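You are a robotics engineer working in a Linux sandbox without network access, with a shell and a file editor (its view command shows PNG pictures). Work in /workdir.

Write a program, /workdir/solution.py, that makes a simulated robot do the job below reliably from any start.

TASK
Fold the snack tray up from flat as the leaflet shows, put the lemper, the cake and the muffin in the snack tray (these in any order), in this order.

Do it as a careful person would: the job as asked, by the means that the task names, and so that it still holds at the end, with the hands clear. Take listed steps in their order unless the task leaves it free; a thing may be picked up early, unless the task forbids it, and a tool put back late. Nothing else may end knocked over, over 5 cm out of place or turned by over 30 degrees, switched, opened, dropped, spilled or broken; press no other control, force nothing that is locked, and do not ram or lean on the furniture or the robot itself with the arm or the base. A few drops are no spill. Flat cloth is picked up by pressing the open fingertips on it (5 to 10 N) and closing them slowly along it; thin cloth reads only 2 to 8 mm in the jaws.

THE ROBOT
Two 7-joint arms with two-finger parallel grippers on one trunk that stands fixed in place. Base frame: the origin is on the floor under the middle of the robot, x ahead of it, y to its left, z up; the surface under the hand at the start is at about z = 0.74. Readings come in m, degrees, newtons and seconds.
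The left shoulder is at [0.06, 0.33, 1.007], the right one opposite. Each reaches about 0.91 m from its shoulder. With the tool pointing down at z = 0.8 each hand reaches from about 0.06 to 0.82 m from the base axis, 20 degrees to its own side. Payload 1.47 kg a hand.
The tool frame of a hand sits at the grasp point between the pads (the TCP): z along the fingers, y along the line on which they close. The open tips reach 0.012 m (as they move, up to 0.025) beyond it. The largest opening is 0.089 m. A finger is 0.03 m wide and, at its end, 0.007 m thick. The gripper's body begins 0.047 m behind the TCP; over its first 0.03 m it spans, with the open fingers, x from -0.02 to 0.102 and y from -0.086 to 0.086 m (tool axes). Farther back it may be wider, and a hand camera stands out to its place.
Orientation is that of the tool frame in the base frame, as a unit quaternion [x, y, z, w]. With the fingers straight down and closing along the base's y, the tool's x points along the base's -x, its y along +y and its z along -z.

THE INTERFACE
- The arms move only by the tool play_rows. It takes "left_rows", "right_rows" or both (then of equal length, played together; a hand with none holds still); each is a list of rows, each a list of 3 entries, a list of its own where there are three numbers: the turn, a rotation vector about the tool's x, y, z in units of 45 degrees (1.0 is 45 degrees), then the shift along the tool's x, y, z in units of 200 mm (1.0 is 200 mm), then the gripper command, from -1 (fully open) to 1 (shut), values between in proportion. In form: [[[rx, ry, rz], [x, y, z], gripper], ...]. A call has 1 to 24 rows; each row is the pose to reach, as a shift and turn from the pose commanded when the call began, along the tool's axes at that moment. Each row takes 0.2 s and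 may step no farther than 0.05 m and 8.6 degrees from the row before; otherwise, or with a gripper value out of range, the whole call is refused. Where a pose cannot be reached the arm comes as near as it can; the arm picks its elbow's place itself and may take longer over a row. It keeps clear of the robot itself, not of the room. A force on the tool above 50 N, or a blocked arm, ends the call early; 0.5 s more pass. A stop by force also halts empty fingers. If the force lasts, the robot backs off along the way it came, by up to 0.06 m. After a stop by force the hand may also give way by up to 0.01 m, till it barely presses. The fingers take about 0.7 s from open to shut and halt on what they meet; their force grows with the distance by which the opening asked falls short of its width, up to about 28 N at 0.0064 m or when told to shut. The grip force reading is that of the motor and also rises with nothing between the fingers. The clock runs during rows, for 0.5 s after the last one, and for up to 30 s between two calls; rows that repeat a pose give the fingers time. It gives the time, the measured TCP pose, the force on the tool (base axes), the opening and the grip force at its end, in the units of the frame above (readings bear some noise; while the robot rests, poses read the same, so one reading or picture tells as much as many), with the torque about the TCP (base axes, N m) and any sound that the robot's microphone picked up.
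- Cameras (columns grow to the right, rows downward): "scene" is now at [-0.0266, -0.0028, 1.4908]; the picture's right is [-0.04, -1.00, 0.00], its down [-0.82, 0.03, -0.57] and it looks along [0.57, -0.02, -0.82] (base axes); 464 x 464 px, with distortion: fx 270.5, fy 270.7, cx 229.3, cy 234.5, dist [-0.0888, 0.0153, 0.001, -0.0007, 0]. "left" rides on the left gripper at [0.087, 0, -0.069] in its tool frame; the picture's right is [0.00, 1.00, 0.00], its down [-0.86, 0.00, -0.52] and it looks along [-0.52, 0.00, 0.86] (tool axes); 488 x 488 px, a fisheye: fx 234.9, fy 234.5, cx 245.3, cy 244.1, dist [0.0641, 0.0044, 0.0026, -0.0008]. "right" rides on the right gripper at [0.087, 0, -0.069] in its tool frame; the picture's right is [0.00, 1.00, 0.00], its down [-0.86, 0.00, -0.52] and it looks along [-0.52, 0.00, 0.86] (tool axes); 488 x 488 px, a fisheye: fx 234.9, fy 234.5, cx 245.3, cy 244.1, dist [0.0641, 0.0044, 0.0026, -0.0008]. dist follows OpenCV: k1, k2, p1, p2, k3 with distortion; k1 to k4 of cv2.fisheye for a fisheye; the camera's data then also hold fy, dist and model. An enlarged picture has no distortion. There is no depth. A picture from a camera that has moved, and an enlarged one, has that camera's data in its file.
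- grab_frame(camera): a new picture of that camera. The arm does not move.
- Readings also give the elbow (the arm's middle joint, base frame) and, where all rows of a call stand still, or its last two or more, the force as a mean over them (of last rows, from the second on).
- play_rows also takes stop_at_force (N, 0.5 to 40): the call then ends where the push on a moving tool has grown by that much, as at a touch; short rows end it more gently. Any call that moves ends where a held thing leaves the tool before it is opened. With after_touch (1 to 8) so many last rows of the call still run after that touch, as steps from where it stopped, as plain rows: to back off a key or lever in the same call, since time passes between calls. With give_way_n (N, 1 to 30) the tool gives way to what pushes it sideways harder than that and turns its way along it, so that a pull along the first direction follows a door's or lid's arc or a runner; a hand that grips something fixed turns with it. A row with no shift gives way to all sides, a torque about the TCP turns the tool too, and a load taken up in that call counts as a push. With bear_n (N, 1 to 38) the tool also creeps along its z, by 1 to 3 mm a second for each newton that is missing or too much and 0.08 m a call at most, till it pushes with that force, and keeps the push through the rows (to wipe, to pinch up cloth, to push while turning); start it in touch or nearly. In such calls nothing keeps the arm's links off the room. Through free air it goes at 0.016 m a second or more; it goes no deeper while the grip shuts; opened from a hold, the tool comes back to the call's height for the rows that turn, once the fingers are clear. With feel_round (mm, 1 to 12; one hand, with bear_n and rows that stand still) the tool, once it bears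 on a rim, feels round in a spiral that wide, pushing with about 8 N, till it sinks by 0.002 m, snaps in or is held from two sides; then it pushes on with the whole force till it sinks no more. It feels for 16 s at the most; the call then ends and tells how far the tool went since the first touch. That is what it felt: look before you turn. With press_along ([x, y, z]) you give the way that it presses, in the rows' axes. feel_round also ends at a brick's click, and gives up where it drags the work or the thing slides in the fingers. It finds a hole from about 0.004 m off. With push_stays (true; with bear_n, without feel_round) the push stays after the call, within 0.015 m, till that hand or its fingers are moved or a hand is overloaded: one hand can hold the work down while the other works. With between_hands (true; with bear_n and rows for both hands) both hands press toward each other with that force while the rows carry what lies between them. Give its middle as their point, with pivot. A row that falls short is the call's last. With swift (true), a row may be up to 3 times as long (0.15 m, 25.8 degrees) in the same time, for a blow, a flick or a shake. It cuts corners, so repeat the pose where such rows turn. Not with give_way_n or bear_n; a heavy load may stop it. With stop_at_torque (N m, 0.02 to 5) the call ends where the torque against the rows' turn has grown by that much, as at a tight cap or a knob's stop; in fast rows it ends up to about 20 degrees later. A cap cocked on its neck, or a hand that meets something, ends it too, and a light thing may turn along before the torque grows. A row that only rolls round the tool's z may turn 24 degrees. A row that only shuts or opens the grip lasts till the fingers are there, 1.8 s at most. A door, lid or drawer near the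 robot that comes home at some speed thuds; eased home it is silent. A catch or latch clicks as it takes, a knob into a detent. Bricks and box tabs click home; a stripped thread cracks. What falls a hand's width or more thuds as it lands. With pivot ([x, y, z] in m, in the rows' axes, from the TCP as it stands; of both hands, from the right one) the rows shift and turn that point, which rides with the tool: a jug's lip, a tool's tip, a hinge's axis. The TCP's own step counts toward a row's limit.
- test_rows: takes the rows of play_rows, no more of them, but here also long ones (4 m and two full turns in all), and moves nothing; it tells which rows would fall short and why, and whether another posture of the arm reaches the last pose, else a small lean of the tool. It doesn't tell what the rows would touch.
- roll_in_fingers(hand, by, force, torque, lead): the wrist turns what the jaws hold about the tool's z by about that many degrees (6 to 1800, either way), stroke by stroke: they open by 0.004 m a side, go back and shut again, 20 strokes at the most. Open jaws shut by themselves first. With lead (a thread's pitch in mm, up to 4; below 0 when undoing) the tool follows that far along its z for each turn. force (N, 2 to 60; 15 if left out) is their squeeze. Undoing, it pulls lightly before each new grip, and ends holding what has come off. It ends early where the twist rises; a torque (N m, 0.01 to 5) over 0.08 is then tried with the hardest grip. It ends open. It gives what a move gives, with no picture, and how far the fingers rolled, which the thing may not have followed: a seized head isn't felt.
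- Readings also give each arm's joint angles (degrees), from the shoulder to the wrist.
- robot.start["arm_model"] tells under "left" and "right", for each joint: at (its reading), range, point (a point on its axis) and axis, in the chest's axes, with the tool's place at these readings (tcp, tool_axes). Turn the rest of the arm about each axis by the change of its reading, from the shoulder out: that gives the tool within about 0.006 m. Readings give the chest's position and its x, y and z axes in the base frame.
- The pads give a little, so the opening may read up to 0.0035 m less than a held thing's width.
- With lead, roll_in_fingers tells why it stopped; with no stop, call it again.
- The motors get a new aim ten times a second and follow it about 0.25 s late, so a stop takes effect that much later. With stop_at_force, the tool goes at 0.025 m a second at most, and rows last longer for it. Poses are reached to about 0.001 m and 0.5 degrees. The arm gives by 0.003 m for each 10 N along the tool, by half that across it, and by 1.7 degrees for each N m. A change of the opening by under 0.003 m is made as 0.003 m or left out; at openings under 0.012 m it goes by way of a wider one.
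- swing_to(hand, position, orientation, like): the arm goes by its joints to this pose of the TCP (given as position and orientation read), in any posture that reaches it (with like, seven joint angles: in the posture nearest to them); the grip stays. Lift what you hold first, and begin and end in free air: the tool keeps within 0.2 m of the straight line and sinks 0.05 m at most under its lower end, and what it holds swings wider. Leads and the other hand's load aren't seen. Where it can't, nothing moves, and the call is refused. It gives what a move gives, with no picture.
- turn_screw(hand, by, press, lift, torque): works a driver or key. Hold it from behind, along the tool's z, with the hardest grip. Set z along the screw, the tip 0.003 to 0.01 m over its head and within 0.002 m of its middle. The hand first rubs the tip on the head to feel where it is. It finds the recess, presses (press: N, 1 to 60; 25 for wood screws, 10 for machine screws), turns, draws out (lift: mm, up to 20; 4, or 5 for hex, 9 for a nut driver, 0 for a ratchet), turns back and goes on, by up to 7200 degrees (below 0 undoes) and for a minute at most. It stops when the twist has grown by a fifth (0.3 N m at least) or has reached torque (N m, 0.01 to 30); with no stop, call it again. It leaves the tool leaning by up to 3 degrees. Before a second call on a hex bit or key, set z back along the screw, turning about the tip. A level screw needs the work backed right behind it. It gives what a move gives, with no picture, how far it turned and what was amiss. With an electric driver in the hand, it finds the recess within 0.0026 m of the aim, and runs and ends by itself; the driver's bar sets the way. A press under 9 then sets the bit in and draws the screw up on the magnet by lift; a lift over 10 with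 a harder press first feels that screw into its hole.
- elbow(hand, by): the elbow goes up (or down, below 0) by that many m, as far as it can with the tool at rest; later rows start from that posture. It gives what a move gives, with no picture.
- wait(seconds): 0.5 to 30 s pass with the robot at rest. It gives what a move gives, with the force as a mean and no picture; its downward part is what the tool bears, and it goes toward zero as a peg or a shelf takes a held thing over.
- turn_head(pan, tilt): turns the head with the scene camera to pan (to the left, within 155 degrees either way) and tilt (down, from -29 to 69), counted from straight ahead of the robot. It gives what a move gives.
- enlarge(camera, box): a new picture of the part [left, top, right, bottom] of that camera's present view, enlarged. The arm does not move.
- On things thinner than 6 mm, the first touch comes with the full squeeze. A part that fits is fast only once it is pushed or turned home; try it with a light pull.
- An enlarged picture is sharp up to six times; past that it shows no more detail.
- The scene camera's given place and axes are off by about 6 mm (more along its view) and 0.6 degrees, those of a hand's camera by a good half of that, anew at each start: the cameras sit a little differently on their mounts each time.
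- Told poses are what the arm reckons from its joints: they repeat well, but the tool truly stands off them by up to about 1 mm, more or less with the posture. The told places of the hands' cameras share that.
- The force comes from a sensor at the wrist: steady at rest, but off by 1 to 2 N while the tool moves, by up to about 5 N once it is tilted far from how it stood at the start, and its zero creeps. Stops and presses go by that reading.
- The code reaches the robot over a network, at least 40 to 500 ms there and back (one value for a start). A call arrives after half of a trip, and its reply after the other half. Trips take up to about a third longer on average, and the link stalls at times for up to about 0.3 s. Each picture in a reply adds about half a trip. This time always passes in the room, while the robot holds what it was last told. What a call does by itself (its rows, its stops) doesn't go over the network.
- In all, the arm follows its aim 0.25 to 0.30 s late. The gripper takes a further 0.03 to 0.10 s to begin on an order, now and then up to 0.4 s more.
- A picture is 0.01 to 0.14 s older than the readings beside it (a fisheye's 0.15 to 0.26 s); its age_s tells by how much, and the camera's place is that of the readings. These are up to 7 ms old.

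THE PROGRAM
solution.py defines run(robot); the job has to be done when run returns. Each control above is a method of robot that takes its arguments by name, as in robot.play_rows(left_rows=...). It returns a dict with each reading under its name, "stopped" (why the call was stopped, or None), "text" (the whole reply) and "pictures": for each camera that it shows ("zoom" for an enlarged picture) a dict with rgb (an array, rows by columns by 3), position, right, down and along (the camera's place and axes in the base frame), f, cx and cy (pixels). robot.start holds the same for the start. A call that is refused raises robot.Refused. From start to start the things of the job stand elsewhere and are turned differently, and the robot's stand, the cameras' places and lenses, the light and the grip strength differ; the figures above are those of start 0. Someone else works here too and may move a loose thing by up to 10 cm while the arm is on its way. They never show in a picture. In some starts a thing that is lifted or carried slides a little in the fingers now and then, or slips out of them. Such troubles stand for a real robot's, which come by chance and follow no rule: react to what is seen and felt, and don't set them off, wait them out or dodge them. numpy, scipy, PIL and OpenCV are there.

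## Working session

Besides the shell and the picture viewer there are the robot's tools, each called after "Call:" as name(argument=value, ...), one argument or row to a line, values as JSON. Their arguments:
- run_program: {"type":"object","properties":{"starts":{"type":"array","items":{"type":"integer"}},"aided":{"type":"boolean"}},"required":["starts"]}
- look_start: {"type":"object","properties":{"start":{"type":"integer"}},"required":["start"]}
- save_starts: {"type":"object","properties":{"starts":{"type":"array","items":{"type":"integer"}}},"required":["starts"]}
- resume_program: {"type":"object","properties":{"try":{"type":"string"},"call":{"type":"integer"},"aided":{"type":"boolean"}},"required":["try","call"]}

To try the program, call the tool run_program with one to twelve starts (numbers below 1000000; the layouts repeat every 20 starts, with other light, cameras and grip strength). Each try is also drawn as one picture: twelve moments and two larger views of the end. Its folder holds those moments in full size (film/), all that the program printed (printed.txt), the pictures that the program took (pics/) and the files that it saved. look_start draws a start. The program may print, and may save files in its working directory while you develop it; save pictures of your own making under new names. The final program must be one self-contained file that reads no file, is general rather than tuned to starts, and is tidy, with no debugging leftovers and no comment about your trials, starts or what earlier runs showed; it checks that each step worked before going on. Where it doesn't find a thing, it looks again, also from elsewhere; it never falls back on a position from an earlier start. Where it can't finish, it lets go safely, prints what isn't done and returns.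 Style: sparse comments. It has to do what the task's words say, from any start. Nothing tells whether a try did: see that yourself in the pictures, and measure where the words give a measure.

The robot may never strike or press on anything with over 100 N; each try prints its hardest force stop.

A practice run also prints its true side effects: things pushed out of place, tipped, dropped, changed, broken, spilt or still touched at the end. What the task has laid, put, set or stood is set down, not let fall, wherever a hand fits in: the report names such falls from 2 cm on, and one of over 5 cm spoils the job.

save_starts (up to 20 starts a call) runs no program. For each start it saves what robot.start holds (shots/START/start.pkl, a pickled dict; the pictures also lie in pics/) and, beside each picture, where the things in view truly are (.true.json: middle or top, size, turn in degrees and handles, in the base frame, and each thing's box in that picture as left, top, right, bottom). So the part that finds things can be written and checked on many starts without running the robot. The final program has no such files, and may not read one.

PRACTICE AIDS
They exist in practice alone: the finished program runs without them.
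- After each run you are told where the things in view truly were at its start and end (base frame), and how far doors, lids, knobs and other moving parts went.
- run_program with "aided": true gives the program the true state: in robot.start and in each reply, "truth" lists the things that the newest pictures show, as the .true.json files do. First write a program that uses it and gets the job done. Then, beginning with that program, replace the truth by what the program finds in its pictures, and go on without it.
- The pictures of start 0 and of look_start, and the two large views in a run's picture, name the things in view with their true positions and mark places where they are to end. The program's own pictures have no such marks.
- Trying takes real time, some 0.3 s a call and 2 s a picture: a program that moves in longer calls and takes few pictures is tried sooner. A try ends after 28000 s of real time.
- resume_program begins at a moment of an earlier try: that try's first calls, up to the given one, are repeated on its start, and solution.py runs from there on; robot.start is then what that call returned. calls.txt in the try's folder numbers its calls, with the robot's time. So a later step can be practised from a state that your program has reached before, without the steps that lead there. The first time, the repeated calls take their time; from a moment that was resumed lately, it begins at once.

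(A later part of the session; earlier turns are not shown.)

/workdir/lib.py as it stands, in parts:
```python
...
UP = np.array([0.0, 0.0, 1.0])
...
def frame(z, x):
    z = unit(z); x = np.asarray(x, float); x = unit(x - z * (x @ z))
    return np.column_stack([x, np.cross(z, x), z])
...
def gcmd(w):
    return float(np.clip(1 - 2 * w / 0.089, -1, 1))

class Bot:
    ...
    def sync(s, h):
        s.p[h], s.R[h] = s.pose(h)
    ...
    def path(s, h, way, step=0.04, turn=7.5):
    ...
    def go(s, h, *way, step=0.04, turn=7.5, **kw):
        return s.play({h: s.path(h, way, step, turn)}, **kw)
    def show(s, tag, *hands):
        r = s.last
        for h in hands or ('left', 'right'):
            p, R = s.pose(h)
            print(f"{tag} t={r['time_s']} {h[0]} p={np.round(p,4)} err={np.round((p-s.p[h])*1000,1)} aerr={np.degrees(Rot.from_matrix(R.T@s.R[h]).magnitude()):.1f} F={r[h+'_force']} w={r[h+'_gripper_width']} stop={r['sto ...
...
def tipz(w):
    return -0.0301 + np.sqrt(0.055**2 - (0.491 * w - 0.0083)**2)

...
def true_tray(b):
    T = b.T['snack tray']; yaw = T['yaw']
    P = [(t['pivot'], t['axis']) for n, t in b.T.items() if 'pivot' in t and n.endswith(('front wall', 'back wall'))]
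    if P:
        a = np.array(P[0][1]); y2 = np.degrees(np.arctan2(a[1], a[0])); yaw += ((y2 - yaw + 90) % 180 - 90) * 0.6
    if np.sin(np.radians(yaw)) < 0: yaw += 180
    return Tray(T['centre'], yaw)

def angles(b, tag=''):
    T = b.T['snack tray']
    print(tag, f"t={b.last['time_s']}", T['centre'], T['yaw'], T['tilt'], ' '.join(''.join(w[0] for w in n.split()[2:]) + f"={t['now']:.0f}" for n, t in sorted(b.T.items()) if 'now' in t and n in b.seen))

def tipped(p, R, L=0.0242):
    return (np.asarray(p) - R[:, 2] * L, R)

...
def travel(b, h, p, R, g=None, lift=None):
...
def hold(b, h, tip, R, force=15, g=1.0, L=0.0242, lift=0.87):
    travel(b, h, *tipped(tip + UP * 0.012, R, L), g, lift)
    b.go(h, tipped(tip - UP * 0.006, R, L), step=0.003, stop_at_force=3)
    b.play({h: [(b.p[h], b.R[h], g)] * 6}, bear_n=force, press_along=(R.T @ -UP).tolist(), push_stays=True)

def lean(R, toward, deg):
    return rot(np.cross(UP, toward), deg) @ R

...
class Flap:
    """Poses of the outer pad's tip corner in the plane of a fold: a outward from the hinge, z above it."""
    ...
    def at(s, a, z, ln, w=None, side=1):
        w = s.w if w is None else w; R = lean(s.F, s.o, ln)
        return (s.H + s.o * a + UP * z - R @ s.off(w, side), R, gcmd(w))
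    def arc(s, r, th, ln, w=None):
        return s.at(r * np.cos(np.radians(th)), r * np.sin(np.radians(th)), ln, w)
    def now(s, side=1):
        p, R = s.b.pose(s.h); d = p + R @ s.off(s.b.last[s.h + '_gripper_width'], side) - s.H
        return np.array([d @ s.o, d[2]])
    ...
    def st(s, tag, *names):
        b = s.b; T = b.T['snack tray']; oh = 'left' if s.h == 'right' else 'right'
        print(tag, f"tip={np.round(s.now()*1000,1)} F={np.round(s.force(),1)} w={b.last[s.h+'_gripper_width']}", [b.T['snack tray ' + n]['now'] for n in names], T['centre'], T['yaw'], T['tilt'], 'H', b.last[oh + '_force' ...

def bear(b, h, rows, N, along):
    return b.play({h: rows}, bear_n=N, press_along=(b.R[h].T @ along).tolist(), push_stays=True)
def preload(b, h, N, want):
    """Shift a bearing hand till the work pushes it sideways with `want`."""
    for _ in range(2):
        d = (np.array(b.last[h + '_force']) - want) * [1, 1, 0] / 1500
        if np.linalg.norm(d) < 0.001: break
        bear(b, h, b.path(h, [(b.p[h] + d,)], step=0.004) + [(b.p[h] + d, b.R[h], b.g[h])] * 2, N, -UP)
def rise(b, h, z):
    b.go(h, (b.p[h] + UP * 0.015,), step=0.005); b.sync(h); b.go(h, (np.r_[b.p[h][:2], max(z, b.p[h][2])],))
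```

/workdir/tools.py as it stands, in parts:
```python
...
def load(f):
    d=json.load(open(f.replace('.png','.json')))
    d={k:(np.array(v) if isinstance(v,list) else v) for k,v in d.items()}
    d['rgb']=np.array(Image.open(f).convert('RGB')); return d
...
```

View /workdir/runs/016_start18/film.png

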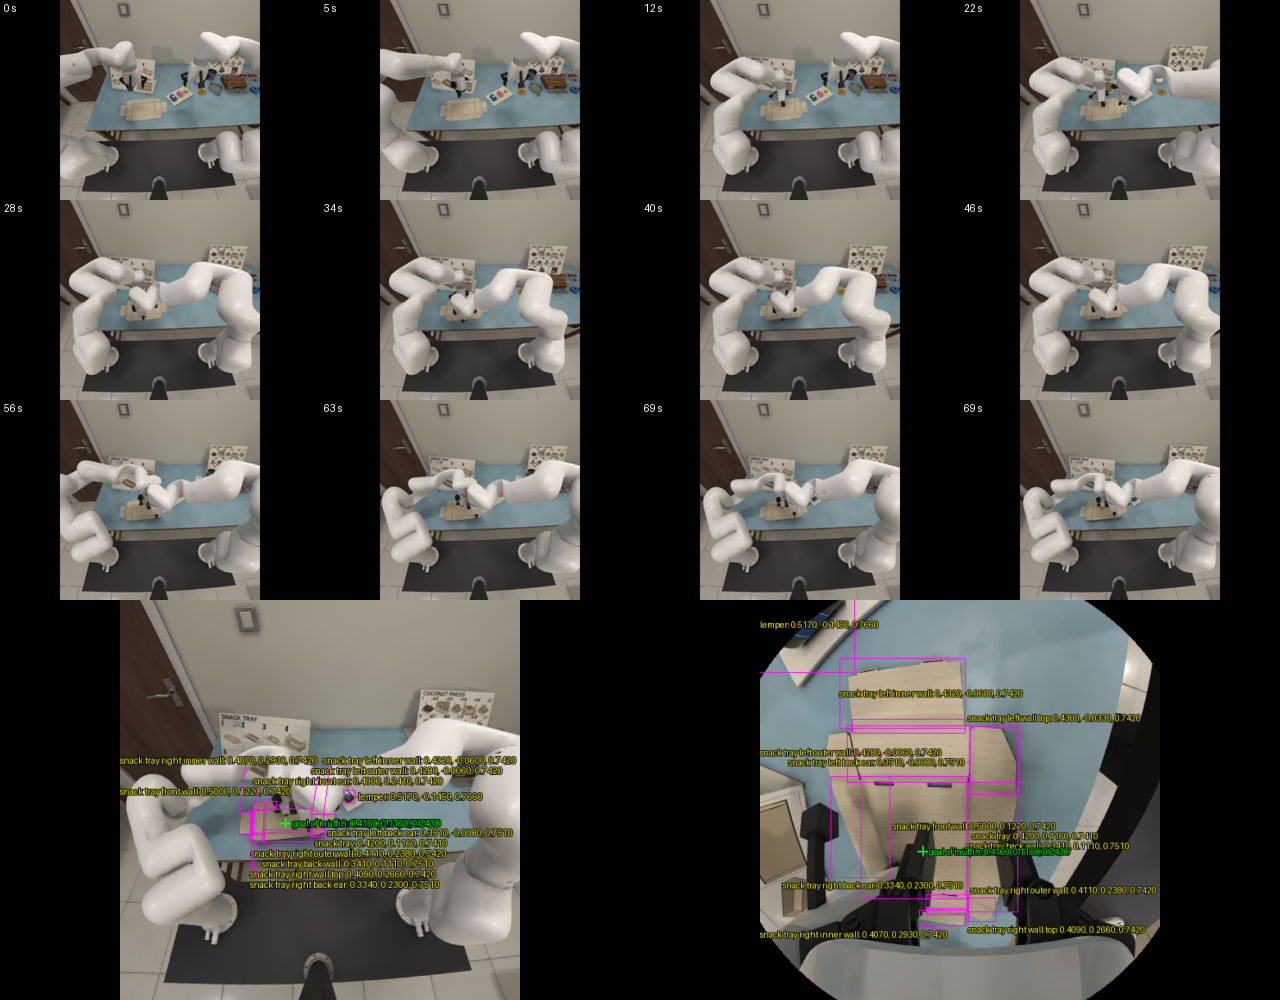

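```bash
cd /workdir && cat >> lib.py <<'E'

def hand_boxes(w):
    t = tipz(w) * 1000; y = w * 500; B = []
    for s in (1, -1):
        for y0, y1, z0, z1 in ((y, y + 7, t - 40, t), (y, y + 18, t - 52, t - 38), (y + 5, y + 35, t - 68, t - 52), (0, max(55, y + 42), t - 115, t - 62)):
            B.append((-15, 15, min(s * y0, s * y1), max(s * y0, s * y1), z0, z1))
    B += [(-20, 35, -51, 51, -77, -47), (-35, 35, -51, 51, -170, -77), (-62, -35, -25, 25, -140, -95), (35, 102, -25, 25, -100, -50), (-45, 45, -45, 45, -290, -170)]
    B = np.array(B) / 1000; return B[:, 0::2], B[:, 1::2]
def hand_points(w):
    lo, hi = hand_boxes(w); g = np.array([(a, b, c) for a in (0, .5, 1) for b in (0, .25, .5, .75, 1) for c in (0, .25, .5, .75, 1)])
    return (lo[:, None] + (hi - lo)[:, None] * g).reshape(-1, 3)
def hand_gap(A, B):
    out = 9
    for (p, R, g), (q, S, k) in ((A, B), (B, A)):
        P = (hand_points((1 - g) * 0.0445) @ R.T + p - q) @ S; lo, hi = hand_boxes((1 - k) * 0.0445)
        d = np.maximum(lo[:, None] - P, P - hi[:, None])
        out = min(out, (np.linalg.norm(np.maximum(d, 0), axis=2) + np.minimum(d.max(2), 0)).min())
    return out
_play = Bot.play
def checked_play(s, plan, **kw):
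    n = max(len(v) for v in plan.values())
    get = lambda h, i: plan[h][min(i, len(plan[h]) - 1)] if h in plan else (s.p[h], s.R[h], s.g[h])
    gap = min(hand_gap(get('left', i), get('right', i)) for i in range(n))
    if gap < 0.008: print('   hand gap', round(gap * 1000, 1))
    rep = _play(s, plan, **kw)
    if rep['stopped'] and not kw.get('stop_at_force'): print('   STOPPED', rep['stopped'])
    if 'short' in rep['text'] or 'not reach' in rep['text']: print('   TEXT', rep['text'][:300])
    return rep
Bot.play = checked_play
def other(h): return 'left' if h == 'right' else 'right'
def side(h): return 1 if h == 'left' else -1
def park(b, h, T):
    if b.p[h][2] < 0.84: rise(b, h, 0.85)
    d = (b.p[h] - T.c) @ T.u * side(h)
    if d < 0.15: b.go(h, (b.p[h] + T.u * side(h) * (0.15 - d),))
E
cat > e.py <<'E'
def long_wall(b, s, name, h, N=16):
    T = true_tray(b); o = T.v * s; k = other(h); m = T.u * side(h)
    park(b, h, T)
    hold(b, k, T(0, -0.015 * s, 0.003) - m * 0.005, lean(frame(-UP, -m), -m, 22), 32, lift=0.85); b.show('hold', k)
    preload(b, k, 32, -o * 6); b.show('pre', k)
    T = true_tray(b)
    f = Flap(b, h, T(0.0, s * 0.0565, 0.0015) + m * 0.015, o, m, 0.035)
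    travel(b, h, *f.at(0.054, 0.006, 7), lift=0.85)
    b.go(h, f.at(0.054, -0.006, 7), step=0.002, stop_at_force=3); f.st('down', name)
    z0 = f.now()[1]
    bear(b, h, [f.at(0.054, z0, 7)] * 8, N, -o); f.st('press', name)
    ln = 7
    for i, d in enumerate((8, 10, 12, 14)):
        r = f.now(); L = np.hypot(*r); aa = np.degrees(np.arctan2(r[1], r[0])) + d * np.arange(1, 7) / 6; am = np.radians(aa[2])
        bear(b, h, [f.arc(L, a, ln + 2 * (j + 1) / 6) for j, a in enumerate(aa)], N, -(o * np.cos(am) + UP * np.sin(am))); f.st('carry', name); ln += 2
    r = f.now()
    b.go(h, f.at(r[0] + 0.016, r[1] + 0.008, ln), f.at(0.06, 0.03, ln), step=0.004); b.sync(h); f.st('rel', name)
    f.H = f.H + m * 0.05
    b.go(h, f.at(0.058, 0.03, 20), f.at(0.056, 0.008, 20), step=0.01); f.st('hook', name)
    for way in ([f.arc(0.044, a, 20) for a in (12, 20, 30, 40, 50)], [f.arc(0.04, a, 20) for a in (60, 70, 80, 90)]):
        b.go(h, *way, step=0.005); f.st('up', name)
    for a0, a1 in ((90, 120), (120, 145), (145, 160), (160, 170), (170, 176)):
        b.go(h, *[f.arc(0.037, a, 20) for a in np.linspace(a0, a1, 6)]); f.st('over', name)
    b.go(h, *[f.arc(0.037, a, 20) for a in np.linspace(170, 80, 10)], f.at(0.015, 0.037, 20), f.at(0.02, 0.08, 20)); f.st('released', name)
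    park(b, h, T)
    preload(b, k, 32, 0 * o); rise(b, k, 0.85)
def run(robot):
    b = Bot(robot)
    long_wall(b, 1, 'back wall', 'right'); angles(b)
    long_wall(b, -1, 'front wall', 'left'); angles(b)
E
cat lib.py e.py > solution.py
```

```text
(no output)
```

Call:
run_program(
  starts=[18],
  aided=true,
)

```text
start 18: the program ran to its end; ended at 119 s after 55 calls; force stops 1, the hardest at 50 N; side effects: none; picture: runs/017_start18/film.png
truly, at the start (base frame, m): snack tray middle [0.427, 0.116, 0.741], turned 94.0 degrees; lemper middle [0.517, -0.145, 0.766], turned -60.0 degrees; snack tray inside top [0.423, 0.115, 0.743], turned 94.0 degrees; cake middle [0.558, -0.211, 0.765], turned -145.0 degrees; muffin middle [0.599, -0.276, 0.767], turned -148.0 degrees; snack tray front wall middle [0.507, 0.121, 0.741], turned to -0.0 degrees (shut 90.0, open 0.0); snack tray back wall middle [0.347, 0.11, 0.741], turned to -0.0 degrees (shut 90.0, open 0.0); snack tray right outer wall middle [0.418, 0.238, 0.741], turned to 0.0 degrees (shut 90.0, open 0.0); snack tray right front ear middle [0.498, 0.24, 0.741], turned to 0.0 degrees (shut 90.0, open 0.0); snack tray right wall top middle [0.416, 0.265, 0.741], turned to -0.0 degrees (shut 90.0, open 0.0); snack tray right back ear middle [0.339, 0.229, 0.741], turned to -0.0 degrees (shut 90.0, open 0.0); snack tray left outer wall middle [0.436, -0.007, 0.741], turned to 0.0 degrees (shut 90.0, open 0.0); snack tray left front ear middle [0.514, 0.002, 0.741], turned to -0.0 degrees (shut 90.0, open 0.0); snack tray right inner wall middle [0.414, 0.292, 0.741], turned to -0.0 degrees (shut 90.0, open 0.0); snack tray left back ear middle [0.356, -0.009, 0.741], turned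 to 0.0 degrees (shut 90.0, open 0.0); snack tray left wall top middle [0.438, -0.034, 0.741], turned to -0.0 degrees (shut 90.0, open 0.0)
truly, at the end (base frame, m): snack tray middle [0.431, 0.115, 0.741], turned 95.0 degrees; lemper middle [0.517, -0.145, 0.766], turned -60.0 degrees; snack tray inside top [0.427, 0.115, 0.743], turned 95.0 degrees; cake middle [0.558, -0.211, 0.765], turned -145.0 degrees; muffin middle [0.599, -0.276, 0.767], turned -148.0 degrees; snack tray right front ear middle [0.486, 0.239, 0.764], turned to -17.3 degrees (shut 90.0, open 0.0); snack tray front wall middle [0.49, 0.12, 0.766], turned to 85.6 degrees (shut 90.0, open 0.0); snack tray back wall middle [0.351, 0.108, 0.742], turned to 0.0 degrees (shut 90.0, open 0.0); snack tray right wall top middle [0.418, 0.264, 0.742], turned to -0.0 degrees (shut 90.0, open 0.0); snack tray right inner wall middle [0.416, 0.291, 0.742], turned to -0.0 degrees (shut 90.0, open 0.0); snack tray right outer wall middle [0.421, 0.237, 0.742], turned to 0.0 degrees (shut 90.0, open 0.0); snack tray left outer wall middle [0.442, -0.007, 0.742], turned to 0.0 degrees (shut 90.0, open 0.0); snack tray left front ear middle [0.507, 0.003, 0.764], turned to -17.3 degrees (shut 90.0, open 0.0); snack tray left back ear middle [0.363, -0.011, 0.742], turned to 0.0 degrees (shut 90.0, open 0.0); snack tray left wall top middle [0.445, -0.034, 0.742], turned to 0.0 degrees (shut 90.0, open 0.0); snack tray right back ear middle [0.342, 0.227, 0.742], turned to 0.0 degrees (shut 90.0, open 0.0)
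truly, parts that move: snack tray front wall turns from 90 (shut) to 0 (open) degrees: -0 at the start, -0 to 149.3 on the way, 85.6 at the end; snack tray back wall turns from 90 (shut) to 0 (open) degrees: -0 at the start, -0 to 3.9 on the way, 0 at the end; snack tray right outer wall turns from 90 (shut) to 0 (open) degrees: 0 at the start, 0 to 0.1 on the way, 0 at the end; snack tray right front ear turns from 90 (shut) to 0 (open) degrees: 0 at the start, -37.5 to 0.1 on the way, -17.3 at the end; snack tray right wall top turns from 90 (shut) to 0 (open) degrees: -0 at the start, -0 to -0 on the way, -0 at the end; snack tray right back ear turns from 90 (shut) to 0 (open) degrees: -0 at the start, -0 to -0 on the way, 0 at the end; snack tray left outer wall turns from 90 (shut) to 0 (open) degrees: 0 at the start, 0 to 0.1 on the way, 0 at the end; snack tray left front ear turns from 90 (shut) to 0 (open) degrees: -0 at the start, -37.5 to 0.1 on the way, -17.3 at the end
.0353 [-0.0] [0.434, 0.117, 0.741] 95.0 0 H [0.0, -0.1, 1.3] 
   hand gap 7.7
over tip=[-36.9   3.5] F=[-0.1  2.3] w=0.0353 [-0.0] [0.434, 0.117, 0.741] 95.0 0 H [0.0, 0.0, 1.5] 
   hand gap 7.4
released tip=[20.3 79.2] F=[-0.5  0. ] w=0.0353 [-0.0] [0.434, 0.117, 0.741] 95.0 0 H [0.0, 0.1, 1.6] 
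 t=65.6 [0.434, 0.117, 0.741] 95.0 0 bw=-0 fw=0 lbe=0 lfe=0 liw=0 low=0 lwt=0 rbe=0 rfe=0 row=0 rwt=-0
hold t=73.7 r p=[0.4224 0.1037 0.7703] err=[0. 0. 0.] aerr=0.0 F=[-8.5, -8.6, 32.5] w=0.0 stop=None
pre t=75.1 r p=[0.4222 0.1033 0.7704] err=[0. 0. 0.] aerr=0.0 F=[-5.7, -0.9, 31.7] w=0.0 stop=None
down tip=[54.   0.1] F=[0.3 0.4] w=0.0347 [0.1] [0.436, 0.119, 0.741] 95.0 0 H [-5.7, -0.8, 31.7] stopped in row 5 (left hand): the force on the tool changed by as much as was asked; the commanded pose now lies on the row's line, as far along as the tool got
press tip=[47.1  5. ] F=[15.2 -0.3] w=0.0381 [5.6] [0.436, 0.119, 0.741] 95.0 0 H [-6.2, -1.1, 32.3] 
carry tip=[45.8 10.5] F=[15.8 -0.8] w=0.0385 [12.4] [0.436, 0.119, 0.741] 95.0 0 H [-6.4, -1.1, 32.2] 
carry tip=[42.8 18.5] F=[15.4  0.6] w=0.0381 [22.3] [0.436, 0.119, 0.741] 95.0 0 H [-6.6, -1.1, 32.3] 
carry tip=[37.9 27.5] F=[15.8  4.4] w=0.0381 [34.6] [0.436, 0.119, 0.741] 95.0 0 H [-6.8, -1.5, 32.7] 
carry tip=[30.6 35.8] F=[14.   8.5] w=0.0374 [47.4] [0.435, 0.119, 0.741] 95.0 0 H [-6.6, -1.2, 32.5] 
rel tip=[46.3 19.7] F=[0.2 0.4] w=0.0353 [20.3] [0.435, 0.119, 0.741] 95.0 0 H [-6.4, -1.0, 32.4] 
hook tip=[56.   7.8] F=[0.3 0.4] w=0.0353 [20.3] [0.436, 0.119, 0.741] 95.0 0 H [-6.3, -1.0, 32.3] 
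up tip=[29.8 33.4] F=[ 3.7 -3.3] w=0.036 [50.6] [0.436, 0.119, 0.741] 95.0 0 H [-6.3, -1.0, 31.9] 
up tip=[ 4.6 43.2] F=[4.9 2.5] w=0.036 [84.7] [0.436, 0.119, 0.741] 95.0 0 H [-6.3, -0.9, 32.1] 
over tip=[-15.   35.8] F=[3.8 4.1] w=0.0357 [113.2] [0.436, 0.119, 0.741] 95.0 0 H [-6.2, -1.0, 32.0] 
over tip=[-25.6  26.3] F=[4.  7.2] w=0.0357 [135.4] [0.436, 0.119, 0.741] 95.0 0 H [-6.1, -0.9, 31.9] 
over tip=[-25.3  21. ] F=[7.9 9.8] w=0.0367 [142.0] [0.436, 0.119, 0.741] 95.0 0 H [-6.1, -0.9, 32.0] 
over tip=[-23.8  15.9] F=[11.  10.9] w=0.0381 [146.0] [0.436, 0.119, 0.741] 95.0 0 H [-6.2, -0.9, 32.0] 
over tip=[-23.4  11.9] F=[12.2 10.9] w=0.0385 [149.3] [0.436, 0.119, 0.741] 95.0 0 H [-6.3, -0.9, 32.0] 
released tip=[21.  79.7] F=[0.3 0.4] w=0.0353 [85.7] [0.436, 0.119, 0.741] 95.0 0 H [-6.4, -1.2, 32.5] 
 t=118.6 [0.431, 0.115, 0.741] 95.0 0 bw=0 fw=86 lbe=0 lfe=-17 low=0 lwt=0 rbe=0 rfe=-17 riw=-0 row=0 rwt=-0
```

```bash
cd /workdir && cut -c1-170 runs/017_start18/printed.txt | head -32
```

```text
hold t=12.4 l p=[0.442  0.1306 0.7709] err=[0. 0. 0.] aerr=0.0 F=[-11.0, 4.4, 31.6] w=0.0 stop=None
pre t=15.2 l p=[0.441  0.1306 0.7708] err=[0. 0. 0.] aerr=0.0 F=[5.8, -0.5, 29.6] w=0.0 stop=None
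down tip=[54.7 -0.2] F=[-0.1 -0.1] w=0.0353 [0.0] [0.428, 0.115, 0.741] 94.0 0 H [4.7, -0.3, 31.9] stopped in row 5 (right hand): the force on the tool changed by as much
press tip=[47.2 -0.5] F=[16.1  6.1] w=0.0388 [-0.0] [0.428, 0.115, 0.741] 94.0 0 H [5.3, -0.4, 31.2] 
carry tip=[46.6  2.9] F=[16.4 -0.4] w=0.0385 [3.9] [0.428, 0.115, 0.741] 94.0 0 H [5.0, -0.2, 31.8] 
   STOPPED stopped in row 6 (left hand): the force on the tool passed its limit at 50 N (the readings are from after the stop); the commanded pose is now the measured one
carry tip=[44.4  8. ] F=[-1.1  0.1] w=0.0353 [0.1] [0.431, 0.116, 0.742] 95.0 0 H [-0.9, 0.9, 2.6] stopped in row 6 (left hand): the force on the tool passed its limit at
carry tip=[6.3 8.1] F=[-0.3 -0.1] w=0.0353 [0.1] [0.431, 0.116, 0.741] 95.0 0 H [0.0, 0.0, 1.5] 
   hand gap -3.9
carry tip=[-3.4  2.1] F=[ 6.6 14.3] w=0.0364 [-0.0] [0.434, 0.118, 0.742] 95.0 0 H [0.4, 0.3, 1.2] 
   hand gap -6.8
rel tip=[58.8 21.5] F=[-0.2  0. ] w=0.0353 [-0.0] [0.434, 0.117, 0.741] 95.0 0 H [-0.3, -0.3, 1.4] 
hook tip=[56.1  7.7] F=[-0.6 -0.2] w=0.0353 [-0.0] [0.434, 0.117, 0.741] 95.0 0 H [-0.4, -0.4, 1.7] 
up tip=[28.1 33.4] F=[-0.7  0.2] w=0.0353 [-0.0] [0.434, 0.117, 0.741] 95.0 0 H [-0.4, 0.0, 1.6] 
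up tip=[-0.8 39.5] F=[-0.2  0.2] w=0.0353 [-0.0] [0.434, 0.117, 0.741] 95.0 0 H [-0.5, -0.1, 2.0] 
over tip=[-18.5  31.6] F=[-0.3  0. ] w=0.0353 [-0.0] [0.434, 0.117, 0.741] 95.0 0 H [-0.2, -0.1, 1.7] 
over tip=[-30.8  20.7] F=[-0.2  0. ] w=0.0353 [-0.0] [0.434, 0.117, 0.741] 95.0 0 H [-0.2, 0.0, 1.6] 
   hand gap 7.4
over tip=[-35.   12.9] F=[-0.4 -0.1] w=0.0353 [-0.0] [0.434, 0.117, 0.741] 95.0 0 H [-0.1, -0.1, 1.5] 
   hand gap 6.9
over tip=[-37.    5.9] F=[-0.1 -0.3] w=0.0353 [-0.0] [0.434, 0.117, 0.741] 95.0 0 H [0.0, -0.1, 1.3] 
   hand gap 7.7
over tip=[-36.9   3.5] F=[-0.1  2.3] w=0.0353 [-0.0] [0.434, 0.117, 0.741] 95.0 0 H [0.0, 0.0, 1.5] 
   hand gap 7.4
released tip=[20.3 79.2] F=[-0.5  0. ] w=0.0353 [-0.0] [0.434, 0.117, 0.741] 95.0 0 H [0.0, 0.1, 1.6] 
 t=65.6 [0.434, 0.117, 0.741] 95.0 0 bw=-0 fw=0 lbe=0 lfe=0 liw=0 low=0 lwt=0 rbe=0 rfe=0 row=0 rwt=-0
hold t=73.7 r p=[0.4224 0.1037 0.7703] err=[0. 0. 0.] aerr=0.0 F=[-8.5, -8.6, 32.5] w=0.0 stop=None
pre t=75.1 r p=[0.4222 0.1033 0.7704] err=[0. 0. 0.] aerr=0.0 F=[-5.7, -0.9, 31.7] w=0.0 stop=None
down tip=[54.   0.1] F=[0.3 0.4] w=0.0347 [0.1] [0.436, 0.119, 0.741] 95.0 0 H [-5.7, -0.8, 31.7] stopped in row 5 (left hand): the force on the tool changed by as much a
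press tip=[47.1  5. ] F=[15.2 -0.3] w=0.0381 [5.6] [0.436, 0.119, 0.741] 95.0 0 H [-6.2, -1.1, 32.3] 
carry tip=[45.8 10.5] F=[15.8 -0.8] w=0.0385 [12.4] [0.436, 0.119, 0.741] 95.0 0 H [-6.4, -1.1, 32.2] 
carry tip=[42.8 18.5] F=[15.4  0.6] w=0.0381 [22.3] [0.436, 0.119, 0.741] 95.0 0 H [-6.6, -1.1, 32.3] 
```

```bash
cd /workdir && head -20 runs/017_start18/calls.txt; ls runs/017_start18 runs/017_start18/film
```

```text
1 5.5 s play_rows
2 9.3 s play_rows
3 10.6 s play_rows
4 12.4 s play_rows
5 14.0 s play_rows
6 15.2 s play_rows
7 20.7 s play_rows
8 26.1 s play_rows
9 27.3 s play_rows
10 28.9 s play_rows
11 31.1 s play_rows
12 32.9 s play_rows
13 34.8 s play_rows
14 36.6 s play_rows
15 38.4 s play_rows
16 42.6 s play_rows
17 44.9 s play_rows
18 47.7 s play_rows
19 49.9 s play_rows
20 51.7 s play_rows
runs/017_start18:
calls.txt
film
film.png
pics
printed.txt
solution.py

runs/017_start18/film:
00_0s.png
01_11s.png
02_26s.png
03_33s.png
04_45s.png
05_55s.png
06_67s.png
07_79s.png
08_91s.png
09_97s.png
10_108s.png
11_119s.png
```

```bash
cd /workdir && cat >> lib.py <<'E'

def dev_bot(robot, s):
    import pickle
    if 'arm_model' not in robot.start:
        st = pickle.load(open(f'/workdir/shots/{s}/start.pkl', 'rb'))
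        for k in ('arm_model', 'chest position', 'chest axes'): robot.start.setdefault(k, st[k])
    return Bot(robot)
E
cat > e.py <<'E'
def run(robot):
    print(robot.start.keys())
    b = Bot(robot); T = true_tray(b); h='right'; s=1; o=T.v; m=-T.u; name='back wall'; N=16
    b.g['right']=gcmd(0.035)
    f = Flap(b, h, T(0.0, s * 0.0565, 0.0015) + m * 0.015, o, m, 0.035); f.st('start',name)
    print(b.last['left_joint angles'], b.last['right_joint angles'], b.last['left_moment'])
    ln=9
    for i, d in enumerate((2,2,2,2,2,3,3,4)):
        r = f.now(); L = np.hypot(*r); aa = np.degrees(np.arctan2(r[1], r[0])) + d * np.arange(1, 4) / 3; am = np.radians(aa[1])
        bear(b, h, [f.arc(L, a, ln + 0.4 * (j + 1) / 3) for j, a in enumerate(aa)], N, -(o * np.cos(am) + UP * np.sin(am))); f.st('carry', name); ln += 0.4
        print(b.last['left_position'], b.last['left_elbow'], b.last['left_moment'])
        if b.last['stopped']: break
E
cat lib.py e.py > solution.py
```

```text
(no output)
```

Call:
resume_program(
  try="017_start18",
  call=11,
  aided=true,
)

```text
start 18: the program ran to its end; ended at 41 s after 8 calls; force stops 0; side effects: st box is still touched; st box back is still touched; picture: runs/018_start18/film.png
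truly, at the start (base frame, m): snack tray middle [0.427, 0.116, 0.741], turned 94.0 degrees; lemper middle [0.517, -0.145, 0.766], turned -60.0 degrees; snack tray inside top [0.423, 0.115, 0.743], turned 94.0 degrees; cake middle [0.558, -0.211, 0.765], turned -145.0 degrees; muffin middle [0.599, -0.276, 0.767], turned -148.0 degrees; snack tray front wall middle [0.507, 0.121, 0.741], turned to -0.0 degrees (shut 90.0, open 0.0); snack tray back wall middle [0.347, 0.11, 0.741], turned to -0.0 degrees (shut 90.0, open 0.0); snack tray right outer wall middle [0.418, 0.238, 0.741], turned to 0.0 degrees (shut 90.0, open 0.0); snack tray right front ear middle [0.498, 0.24, 0.741], turned to 0.0 degrees (shut 90.0, open 0.0); snack tray right wall top middle [0.416, 0.265, 0.741], turned to -0.0 degrees (shut 90.0, open 0.0); snack tray right back ear middle [0.339, 0.229, 0.741], turned to -0.0 degrees (shut 90.0, open 0.0); snack tray left outer wall middle [0.436, -0.007, 0.741], turned to 0.0 degrees (shut 90.0, open 0.0); snack tray left front ear middle [0.514, 0.002, 0.741], turned to -0.0 degrees (shut 90.0, open 0.0); snack tray right inner wall middle [0.414, 0.292, 0.741], turned to -0.0 degrees (shut 90.0, open 0.0); snack tray left back ear middle [0.356, -0.009, 0.741], turned to 0.0 degrees (shut 90.0, open 0.0); snack tray left wall top middle [0.438, -0.034, 0.741], turned to -0.0 degrees (shut 90.0, open 0.0)
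truly, at the end (base frame, m): snack tray middle [0.428, 0.115, 0.741], turned 94.0 degrees; lemper middle [0.517, -0.145, 0.766], turned -60.0 degrees; snack tray inside top [0.424, 0.115, 0.743], turned 94.0 degrees; cake middle [0.558, -0.211, 0.765], turned -145.0 degrees; muffin middle [0.599, -0.276, 0.767], turned -148.0 degrees; snack tray back wall middle [0.348, 0.11, 0.747], turned to 12.2 degrees (shut 90.0, open 0.0); snack tray front wall middle [0.508, 0.121, 0.742], turned to 0.0 degrees (shut 90.0, open 0.0); snack tray left back ear middle [0.358, -0.009, 0.746], turned to 0.0 degrees (shut 90.0, open 0.0); snack tray right outer wall middle [0.419, 0.238, 0.742], turned to 0.0 degrees (shut 90.0, open 0.0); snack tray right front ear middle [0.498, 0.24, 0.742], turned to 0.0 degrees (shut 90.0, open 0.0); snack tray right back ear middle [0.341, 0.229, 0.746], turned to 0.0 degrees (shut 90.0, open 0.0); snack tray right wall top middle [0.417, 0.265, 0.742], turned to -0.0 degrees (shut 90.0, open 0.0); snack tray left outer wall middle [0.437, -0.007, 0.742], turned to 0.0 degrees (shut 90.0, open 0.0); snack tray left front ear middle [0.516, 0.002, 0.742], turned to 0.0 degrees (shut 90.0, open 0.0); snack tray left wall top middle [0.439, -0.034, 0.742], turned to -0.0 degrees (shut 90.0, open 0.0); snack tray right inner wall middle [0.415, 0.292, 0.742], turned to -0.0 degrees (shut 90.0, open 0.0)
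truly, parts that move: snack tray front wall turns from 90 (shut) to 0 (open) degrees: -0 at the start, -0 to -0 on the way, 0 at the end; snack tray back wall turns from 90 (shut) to 0 (open) degrees: -0 at the start, -0 to 12.2 on the way, 12.2 at the end; snack tray right outer wall turns from 90 (shut) to 0 (open) degrees: 0 at the start, 0 to 0 on the way, 0 at the end; snack tray right front ear turns from 90 (shut) to 0 (open) degrees: 0 at the start, 0 to 0 on the way, 0 at the end; snack tray right wall top turns from 90 (shut) to 0 (open) degrees: -0 at the start, -0 to -0 on the way, -0 at the end; snack tray right back ear turns from 90 (shut) to 0 (open) degrees: -0 at the start, -0 to -0 on the way, 0 at the end; snack tray left outer wall turns from 90 (shut) to 0 (open) degrees: 0 at the start, 0 to 0 on the way, 0 at the end; snack tray left front ear turns from 90 (shut) to 0 (open) degrees: -0 at the start, -0 to -0 on the way, 0 at the end
dict_keys(['stopped', 'text', 'time_s', 'left_position', 'left_orientation', 'left_force', 'left_mean force', 'left_still pressing with', 'left_moment', 'left_gripper_width', 'left_grip_force', 'left_joint angles', 'left_elbow', 'right_position', 'right_orientation', 'right_force', 'right_mean force', 'right_still pressing with', 'right_moment', 'right_gripper_width', 'right_grip_force', 'right_joint angles', 'right_elbow', "right joints allow a turn about the tool's z of", 'chest position', 'chest axes', 'head pan, tilt', 'truth', 'pictures', 'arm_model'])
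start tip=[47.3 -0.3] F=[16.1  6.1] w=0.0388 [-0.0] [0.428, 0.115, 0.741] 94.0 0 H [5.3, -0.4, 31.2] 
[23.9, 11.8, 1.1, 142.6, 56.6, 22.0, 66.1] [58.6, 24.3, -1.3, 122.5, -7.5, 30.2, 149.2] [0.15, -0.19, 0.01]
carry tip=[47.  -0.3] F=[16.9  3.6] w=0.0388 [0.2] [0.428, 0.115, 0.741] 94.0 0 H [5.3, -0.2, 31.2] 
[0.4411, 0.131, 0.7709] [0.1609, 0.284, 1.2829] [0.13, -0.19, 0.0]
carry tip=[47.1 -0.1] F=[15.8 -0.2] w=0.0385 [0.3] [0.428, 0.115, 0.741] 94.0 0 H [5.2, -0.2, 31.4] 
[0.4412, 0.131, 0.7709] [0.1609, 0.284, 1.2829] [0.14, -0.17, 0.01]
carry tip=[47.1  1. ] F=[15.9 -0.7] w=0.0385 [1.7] [0.428, 0.115, 0.741] 94.0 0 H [5.4, -0.3, 31.4] 
[0.4412, 0.131, 0.7709] [0.1609, 0.284, 1.2829] [0.15, -0.16, 0.0]
carry tip=[46.9  1.9] F=[15.7 -0.7] w=0.0385 [2.9] [0.428, 0.115, 0.741] 94.0 0 H [5.3, -0.2, 31.4] 
[0.4412, 0.131, 0.7709] [0.1609, 0.284, 1.2829] [0.14, -0.17, 0.0]
carry tip=[46.6  3.6] F=[16.  -0.5] w=0.0385 [4.5] [0.428, 0.115, 0.741] 94.0 0 H [5.5, -0.3, 31.2] 
[0.4412, 0.131, 0.7709] [0.1609, 0.284, 1.2829] [0.14, -0.17, 0.0]
carry tip=[46.5  5.9] F=[15.7 -0.9] w=0.0385 [7.2] [0.428, 0.115, 0.741] 94.0 0 H [5.5, -0.3, 31.3] 
[0.4413, 0.131, 0.7709] [0.1609, 0.284, 1.2829] [0.15, -0.17, 0.01]
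carry tip=[46.   8.2] F=[15.2 -1.1] w=0.0385 [10.0] [0.428, 0.115, 0.741] 94.0 0 H [5.4, -0.4, 31.3] 
[0.4413, 0.131, 0.7709] [0.1609, 0.284, 1.2829] [0.16, -0.18, 0.01]
carry tip=[45.4  9.9] F=[15.9 -1.3] w=0.0385 [12.2] [0.428, 0.115, 0.741] 94.0 0 H [5.6, -0.3, 31.2] 
[0.4413, 0.1311, 0.7709] [0.1609, 0.284, 1.2829] [0.16, -0.16, 0.0]
```

View /workdir/runs/017_start18/film/03_33s.png

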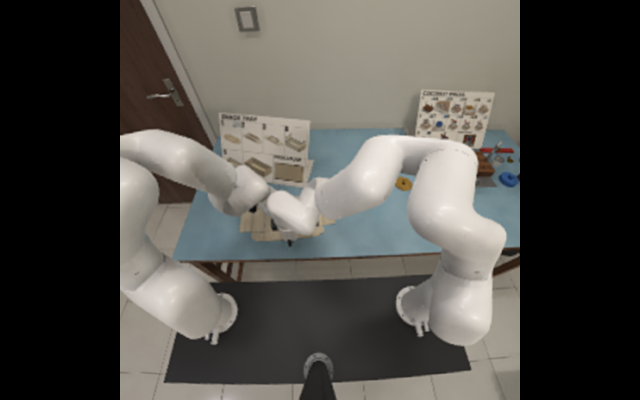

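```bash
cd /workdir && cat >> lib.py <<'E'

def pin(b, h, tip, R, N, want=None):
    hold(b, h, tip, R, N, lift=0.86); b.shift = np.zeros(3); b.pinN = N
    for _ in range(2 if want is not None else 0):
        d = (np.array(b.last[h + '_force']) - want) * [1, 1, 0] / 1500
        if np.linalg.norm(d) < 0.001: break
        bear(b, h, b.path(h, [(b.p[h] + d,)], step=0.004) + [(b.p[h] + d, b.R[h], b.g[h])] * 2, N, -UP); b.shift += d
def unpin(b, h):
    if np.linalg.norm(b.shift) > 0.001: bear(b, h, b.path(h, [(b.p[h] - b.shift,)], step=0.004), b.pinN, -UP)
    rise(b, h, 0.86)
def carry(f, N, steps, name, ln=7, dl=0):
    b, h, o = f.b, f.h, f.o
    for d in steps:
        r = f.now(); L = np.hypot(*r); aa = np.degrees(np.arctan2(r[1], r[0])) + d * np.arange(1, 6) / 5; am = np.radians(aa[2])
        bear(b, h, [f.arc(L, a, ln + dl * (j + 1) / 5) for j, a in enumerate(aa)], N, -(o * np.cos(am) + UP * np.sin(am))); ln += dl
        if name: f.st('carry', *name)
    return ln
def long_wall(b, s, name, h, N=16):
    T = true_tray(b); o = T.v * s; k = other(h); m = T.u * side(h)
    park(b, h, T)
    pin(b, k, T(0, -0.015 * s, 0.003) - m * 0.005, lean(frame(-UP, -m), -m, 22), 30, -o * 6)
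    T = true_tray(b)
    f = Flap(b, h, T(0.0, s * 0.0565, 0.0015) + m * 0.015, o, m, 0.035)
    travel(b, h, *f.at(0.054, 0.006, 7), lift=0.85)
    b.go(h, f.at(0.054, -0.006, 7), step=0.002, stop_at_force=3)
    z0 = f.now()[1]
    bear(b, h, [f.at(0.054, z0, 7)] * 8, N, -o)
    carry(f, N, (4, 5, 5, 6), None)
    ln = carry(f, N, (8, 10, 12), None, 7, 2); f.st('carried', name)
    r = f.now()
    b.go(h, f.at(r[0] + 0.016, r[1] + 0.008, ln), f.at(0.06, 0.03, ln), step=0.004); b.sync(h); f.st('rel', name)
    f.H = f.H + m * 0.05
    b.go(h, f.at(0.058, 0.03, 20), f.at(0.056, 0.008, 20), step=0.01)
    b.go(h, *[f.arc(0.044, a, 20) for a in (12, 20, 30, 40, 50)], *[f.arc(0.039, a, 20) for a in range(60, 161, 10)], step=0.007); f.st('over', name)
    a = 160
    for _ in range(4):
        r = f.now(); got = np.degrees(np.arctan2(r[1], r[0]) - 0.0015 / np.hypot(*r))
        if got > 150 or a > 185: break
        a += min(12, 2 * (152 - got)); b.go(h, f.arc(0.04, a, 20), step=0.003); f.st(f'over {a:.0f}', name)
    b.go(h, *[f.arc(0.037, a, 20) for a in np.linspace(150, 80, 8)], f.at(0.015, 0.037, 20), f.at(0.02, 0.08, 20)); f.st('released', name)
    park(b, h, T); unpin(b, k)
def ears(b, h):
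    T = true_tray(b); k = other(h); m = T.u * side(h)
    park(b, h, T)
    pin(b, k, T(0, 0, 0.003) - m * 0.045, lean(frame(-UP, -m), -m, 22), 22, m * 2)
    T = true_tray(b); R = frame(-UP, m)
    for s in (1, -1):
        name = ('right' if h == 'left' else 'left') + (' back' if s > 0 else ' front') + ' ear'
        at = lambda a, c, z=22: tipped(T(0, s * (56.5 - c) / 1000, z / 1000) + m * (94.5 + a) / 1000, R) + (1.0,)
        travel(b, h, *at(48, -34), lift=0.85)
        way = [(50, -8), (48, 10), (35, 24), (16, 31), (2, 36), (-7, 34), (-14, 29)]
        b.go(h, *[at(*w) for w in way], step=0.008); print(name, b.T['snack tray ' + name]['now'], b.last[h + '_force'])
        b.go(h, at(2, 36), at(16, 31), at(36, 30), at(36, 30, 70), step=0.015); angles(b)
E
cat > e.py <<'E'
def run(robot):
    b = Bot(robot)
    long_wall(b, 1, 'back wall', 'right'); angles(b)
    long_wall(b, -1, 'front wall', 'left'); angles(b)
    ears(b, 'left'); park(b, 'left', true_tray(b)); unpin(b, 'right')
    ears(b, 'right'); robot.grab_frame(camera='right')
E
cat lib.py e.py > solution.py
```

```text
(no output)
```

Call:
run_program(
  starts=[18],
  aided=true,
)

```text
start 18: the program ran to its end; ended at 171 s after 80 calls; force stops 1, the hardest at 50 N; side effects: st box is still touched; picture: runs/019_start18/film.png
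truly, at the start (base frame, m): snack tray middle [0.427, 0.116, 0.741], turned 94.0 degrees; lemper middle [0.517, -0.145, 0.766], turned -60.0 degrees; snack tray inside top [0.423, 0.115, 0.743], turned 94.0 degrees; cake middle [0.558, -0.211, 0.765], turned -145.0 degrees; muffin middle [0.599, -0.276, 0.767], turned -148.0 degrees; snack tray front wall middle [0.507, 0.121, 0.741], turned to -0.0 degrees (shut 90.0, open 0.0); snack tray back wall middle [0.347, 0.11, 0.741], turned to -0.0 degrees (shut 90.0, open 0.0); snack tray right outer wall middle [0.418, 0.238, 0.741], turned to 0.0 degrees (shut 90.0, open 0.0); snack tray right front ear middle [0.498, 0.24, 0.741], turned to 0.0 degrees (shut 90.0, open 0.0); snack tray right wall top middle [0.416, 0.265, 0.741], turned to -0.0 degrees (shut 90.0, open 0.0); snack tray right back ear middle [0.339, 0.229, 0.741], turned to -0.0 degrees (shut 90.0, open 0.0); snack tray left outer wall middle [0.436, -0.007, 0.741], turned to 0.0 degrees (shut 90.0, open 0.0); snack tray left front ear middle [0.514, 0.002, 0.741], turned to -0.0 degrees (shut 90.0, open 0.0); snack tray right inner wall middle [0.414, 0.292, 0.741], turned to -0.0 degrees (shut 90.0, open 0.0); snack tray left back ear middle [0.356, -0.009, 0.741], turned to 0.0 degrees (shut 90.0, open 0.0); snack tray left wall top middle [0.438, -0.034, 0.741], turned to -0.0 degrees (shut 90.0, open 0.0)
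truly, at the end (base frame, m): snack tray middle [0.451, 0.107, 0.741], turned 109.0 degrees; lemper middle [0.519, -0.15, 0.766], turned -60.0 degrees; snack tray inside top [0.447, 0.106, 0.743], turned 109.0 degrees; cake middle [0.56, -0.217, 0.765], turned -145.0 degrees; muffin middle [0.6, -0.282, 0.767], turned -148.0 degrees; snack tray left front ear middle [0.52, 0.022, 0.768], turned to 71.7 degrees (shut 90.0, open 0.0); snack tray right outer wall middle [0.412, 0.224, 0.742], turned to 0.1 degrees (shut 90.0, open 0.0); snack tray front wall middle [0.509, 0.127, 0.765], turned to 78.3 degrees (shut 90.0, open 0.0); snack tray right front ear middle [0.469, 0.24, 0.764], turned to 3.8 degrees (shut 90.0, open 0.0); snack tray left outer wall middle [0.49, -0.009, 0.741], turned to -0.0 degrees (shut 90.0, open 0.0); snack tray left wall top middle [0.498, -0.035, 0.742], turned to 0.4 degrees (shut 90.0, open 0.0); snack tray right wall top middle [0.403, 0.25, 0.742], turned to 1.2 degrees (shut 90.0, open 0.0); snack tray back wall middle [0.374, 0.082, 0.742], turned to 0.0 degrees (shut 90.0, open 0.0); snack tray right back ear middle [0.338, 0.195, 0.742], turned to 0.1 degrees (shut 90.0, open 0.0); snack tray left inner wall middle [0.507, -0.06, 0.742], turned to 0.0 degrees (shut 90.0, open 0.0); snack tray right inner wall middle [0.395, 0.275, 0.743], turned to 0.6 degrees (shut 90.0, open 0.0)
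truly, parts that move: snack tray front wall turns from 90 (shut) to 0 (open) degrees: -0 at the start, -0 to 153.2 on the way, 78.3 at the end; snack tray back wall turns from 90 (shut) to 0 (open) degrees: -0 at the start, -0 to 0.5 on the way, 0 at the end; snack tray right outer wall turns from 90 (shut) to 0 (open) degrees: 0 at the start, -3.6 to 0.1 on the way, 0.1 at the end; snack tray right front ear turns from 90 (shut) to 0 (open) degrees: 0 at the start, -50.8 to 14 on the way, 3.8 at the end; snack tray right wall top turns from 90 (shut) to 0 (open) degrees: -0 at the start, -0 to 2.9 on the way, 1.2 at the end; snack tray right back ear turns from 90 (shut) to 0 (open) degrees: -0 at the start, -0 to 0.1 on the way, 0.1 at the end; snack tray left outer wall turns from 90 (shut) to 0 (open) degrees: 0 at the start, 0 to 1.3 on the way, -0 at the end; snack tray left front ear turns from 90 (shut) to 0 (open) degrees: -0 at the start, -50.8 to 142.1 on the way, 71.7 at the end
   STOPPED stopped in row 5 (left hand): the force on the tool passed its limit at 50 N (the readings are from after the stop); the commanded pose is now the measured one
   hand gap 5.5
   hand gap -3.6
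   hand gap -10.1
   hand gap -10.4
   hand gap -7.7
   hand gap -16.3
carried tip=[8.1 2.8] F=[-0.9  1.8] w=0.0353 [-0.0] [0.453, 0.119, 0.741] 96.0 0 H [-0.7, 0.9, 3.1] 
   hand gap -4.5
rel tip=[62.4 28.8] F=[-0.2  0.1] w=0.0353 [0.0] [0.453, 0.119, 0.741] 96.0 0 H [-0.5, -0.1, 1.8] 
   hand gap 6.4
over tip=[-36.8  13.4] F=[-0.5  0. ] w=0.0353 [0.0] [0.453, 0.119, 0.741] 96.0 0 H [-0.2, -0.1, 2.3] 
released tip=[20.6 80.1] F=[-0.2  0. ] w=0.0353 [0.0] [0.453, 0.119, 0.741] 96.0 0 H [-0.3, 0.1, 2.5] 
 t=61.4 [0.463, 0.116, 0.741] 96.0 0 bw=0 fw=0 lbe=0 lfe=0 liw=0 low=0 lwt=0 rbe=0 rfe=0 row=0 rwt=-0
carried tip=[27.8 37.7] F=[13.7  9.2] w=0.0374 [50.1] [0.464, 0.119, 0.741] 97.0 0 H [-6.2, -1.3, 30.9] 
rel tip=[45.9 19.8] F=[0.3 0.6] w=0.0347 [20.8] [0.464, 0.119, 0.741] 97.0 0 H [-6.0, -1.2, 30.9] 
over tip=[-26.5  22.5] F=[ 8.8 11. ] w=0.0367 [140.7] [0.464, 0.119, 0.741] 97.0 0 H [-5.9, -1.0, 30.6] 
over 172 tip=[-26.1  15.7] F=[12.2 12.1] w=0.0381 [147.8] [0.464, 0.119, 0.741] 97.0 0 H [-6.0, -1.1, 30.7] 
over 184 tip=[-24.4   7.9] F=[14.5 10.6] w=0.0392 [153.2] [0.464, 0.119, 0.741] 97.0 0 H [-6.1, -1.1, 31.1] 
released tip=[19.1 80.6] F=[0.1 0. ] w=0.0347 [83.1] [0.464, 0.119, 0.741] 97.0 0 H [-5.9, -1.1, 30.8] 
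 t=111.1 [0.464, 0.118, 0.741] 97.0 0 bw=0 fw=83 lbe=0 lfe=-28 low=0 lwt=0 rbe=0 rfe=-28 riw=-0 row=0 rwt=-0
right back ear 0.0 [0.2, 0.2, 0.5]
 t=128.8 [0.466, 0.119, 0.741] 97.0 0 bw=0 fw=83 lbe=0 lfe=-28 low=0 lwt=0 rbe=0 rfe=-28 riw=-0 row=0 rwt=-0
right front ear 14.0 [3.4, 4.2, 2.4]
 t=137.8 [0.448, 0.103, 0.741] 109.0 0 bw=0 fw=83 lbe=1 lfe=-28 liw=0 low=1 lwt=-0 rfe=4 riw=1 row=0 rwt=1
left back ear 1.3 [-0.1, 0.1, -0.2]
 t=162.1 [0.452, 0.107, 0.741] 109.0 0 bw=0 fw=83 lbe=1 lfe=-28 liw=0 low=1 lwt=-0 rbe=0 rfe=4 row=0 rwt=1
left front ear 142.1 [-0.1, -0.5, -0.1]
 t=171.2 [0.451, 0.107, 0.741] 109.0 0 bw=0 fw=78 lfe=72 liw=0 low=-0 lwt=0 rbe=0 rfe=4 riw=1 row=0 rwt=1
```

```bash
cd /workdir && cut -c1-170 runs/019_start18/printed.txt | head -12; tail -3 runs/019_start18/calls.txt
```

```text
   STOPPED stopped in row 5 (left hand): the force on the tool passed its limit at 50 N (the readings are from after the stop); the commanded pose is now the measured one
   hand gap 5.5
   hand gap -3.6
   hand gap -10.1
   hand gap -10.4
   hand gap -7.7
   hand gap -16.3
carried tip=[8.1 2.8] F=[-0.9  1.8] w=0.0353 [-0.0] [0.453, 0.119, 0.741] 96.0 0 H [-0.7, 0.9, 3.1] 
   hand gap -4.5
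rel tip=[62.4 28.8] F=[-0.2  0.1] w=0.0353 [0.0] [0.453, 0.119, 0.741] 96.0 0 H [-0.5, -0.1, 1.8] 
   hand gap 6.4
over tip=[-36.8  13.4] F=[-0.5  0. ] w=0.0353 [0.0] [0.453, 0.119, 0.741] 96.0 0 H [-0.2, -0.1, 2.3] 
78 168.8 s play_rows
79 171.2 s play_rows
80 171.2 s grab_frame
```

```bash
cd /workdir && head -22 runs/019_start18/calls.txt | tr '\n' ';' ; ls runs/019_start18/film
```

```text
1 5.5 s play_rows;2 9.3 s play_rows;3 10.7 s play_rows;4 12.4 s play_rows;5 14.1 s play_rows;6 15.2 s play_rows;7 20.8 s play_rows;8 26.1 s play_rows;9 27.3 s play_rows;10 29.0 s play_rows;11 31.2 s play_rows;12 33.0 s play_rows;13 34.5 s play_rows;14 36.1 s play_rows;15 37.8 s play_rows;16 39.4 s play_rows;17 41.0 s play_rows;18 42.6 s play_rows;19 46.4 s play_rows;20 48.8 s play_rows;21 53.6 s play_rows;22 56.4 s play_rows;00_0s.png
01_11s.png
02_31s.png
03_46s.png
04_59s.png
05_74s.png
06_92s.png
07_106s.png
08_119s.png
09_135s.png
10_160s.png
11_171s.png
```

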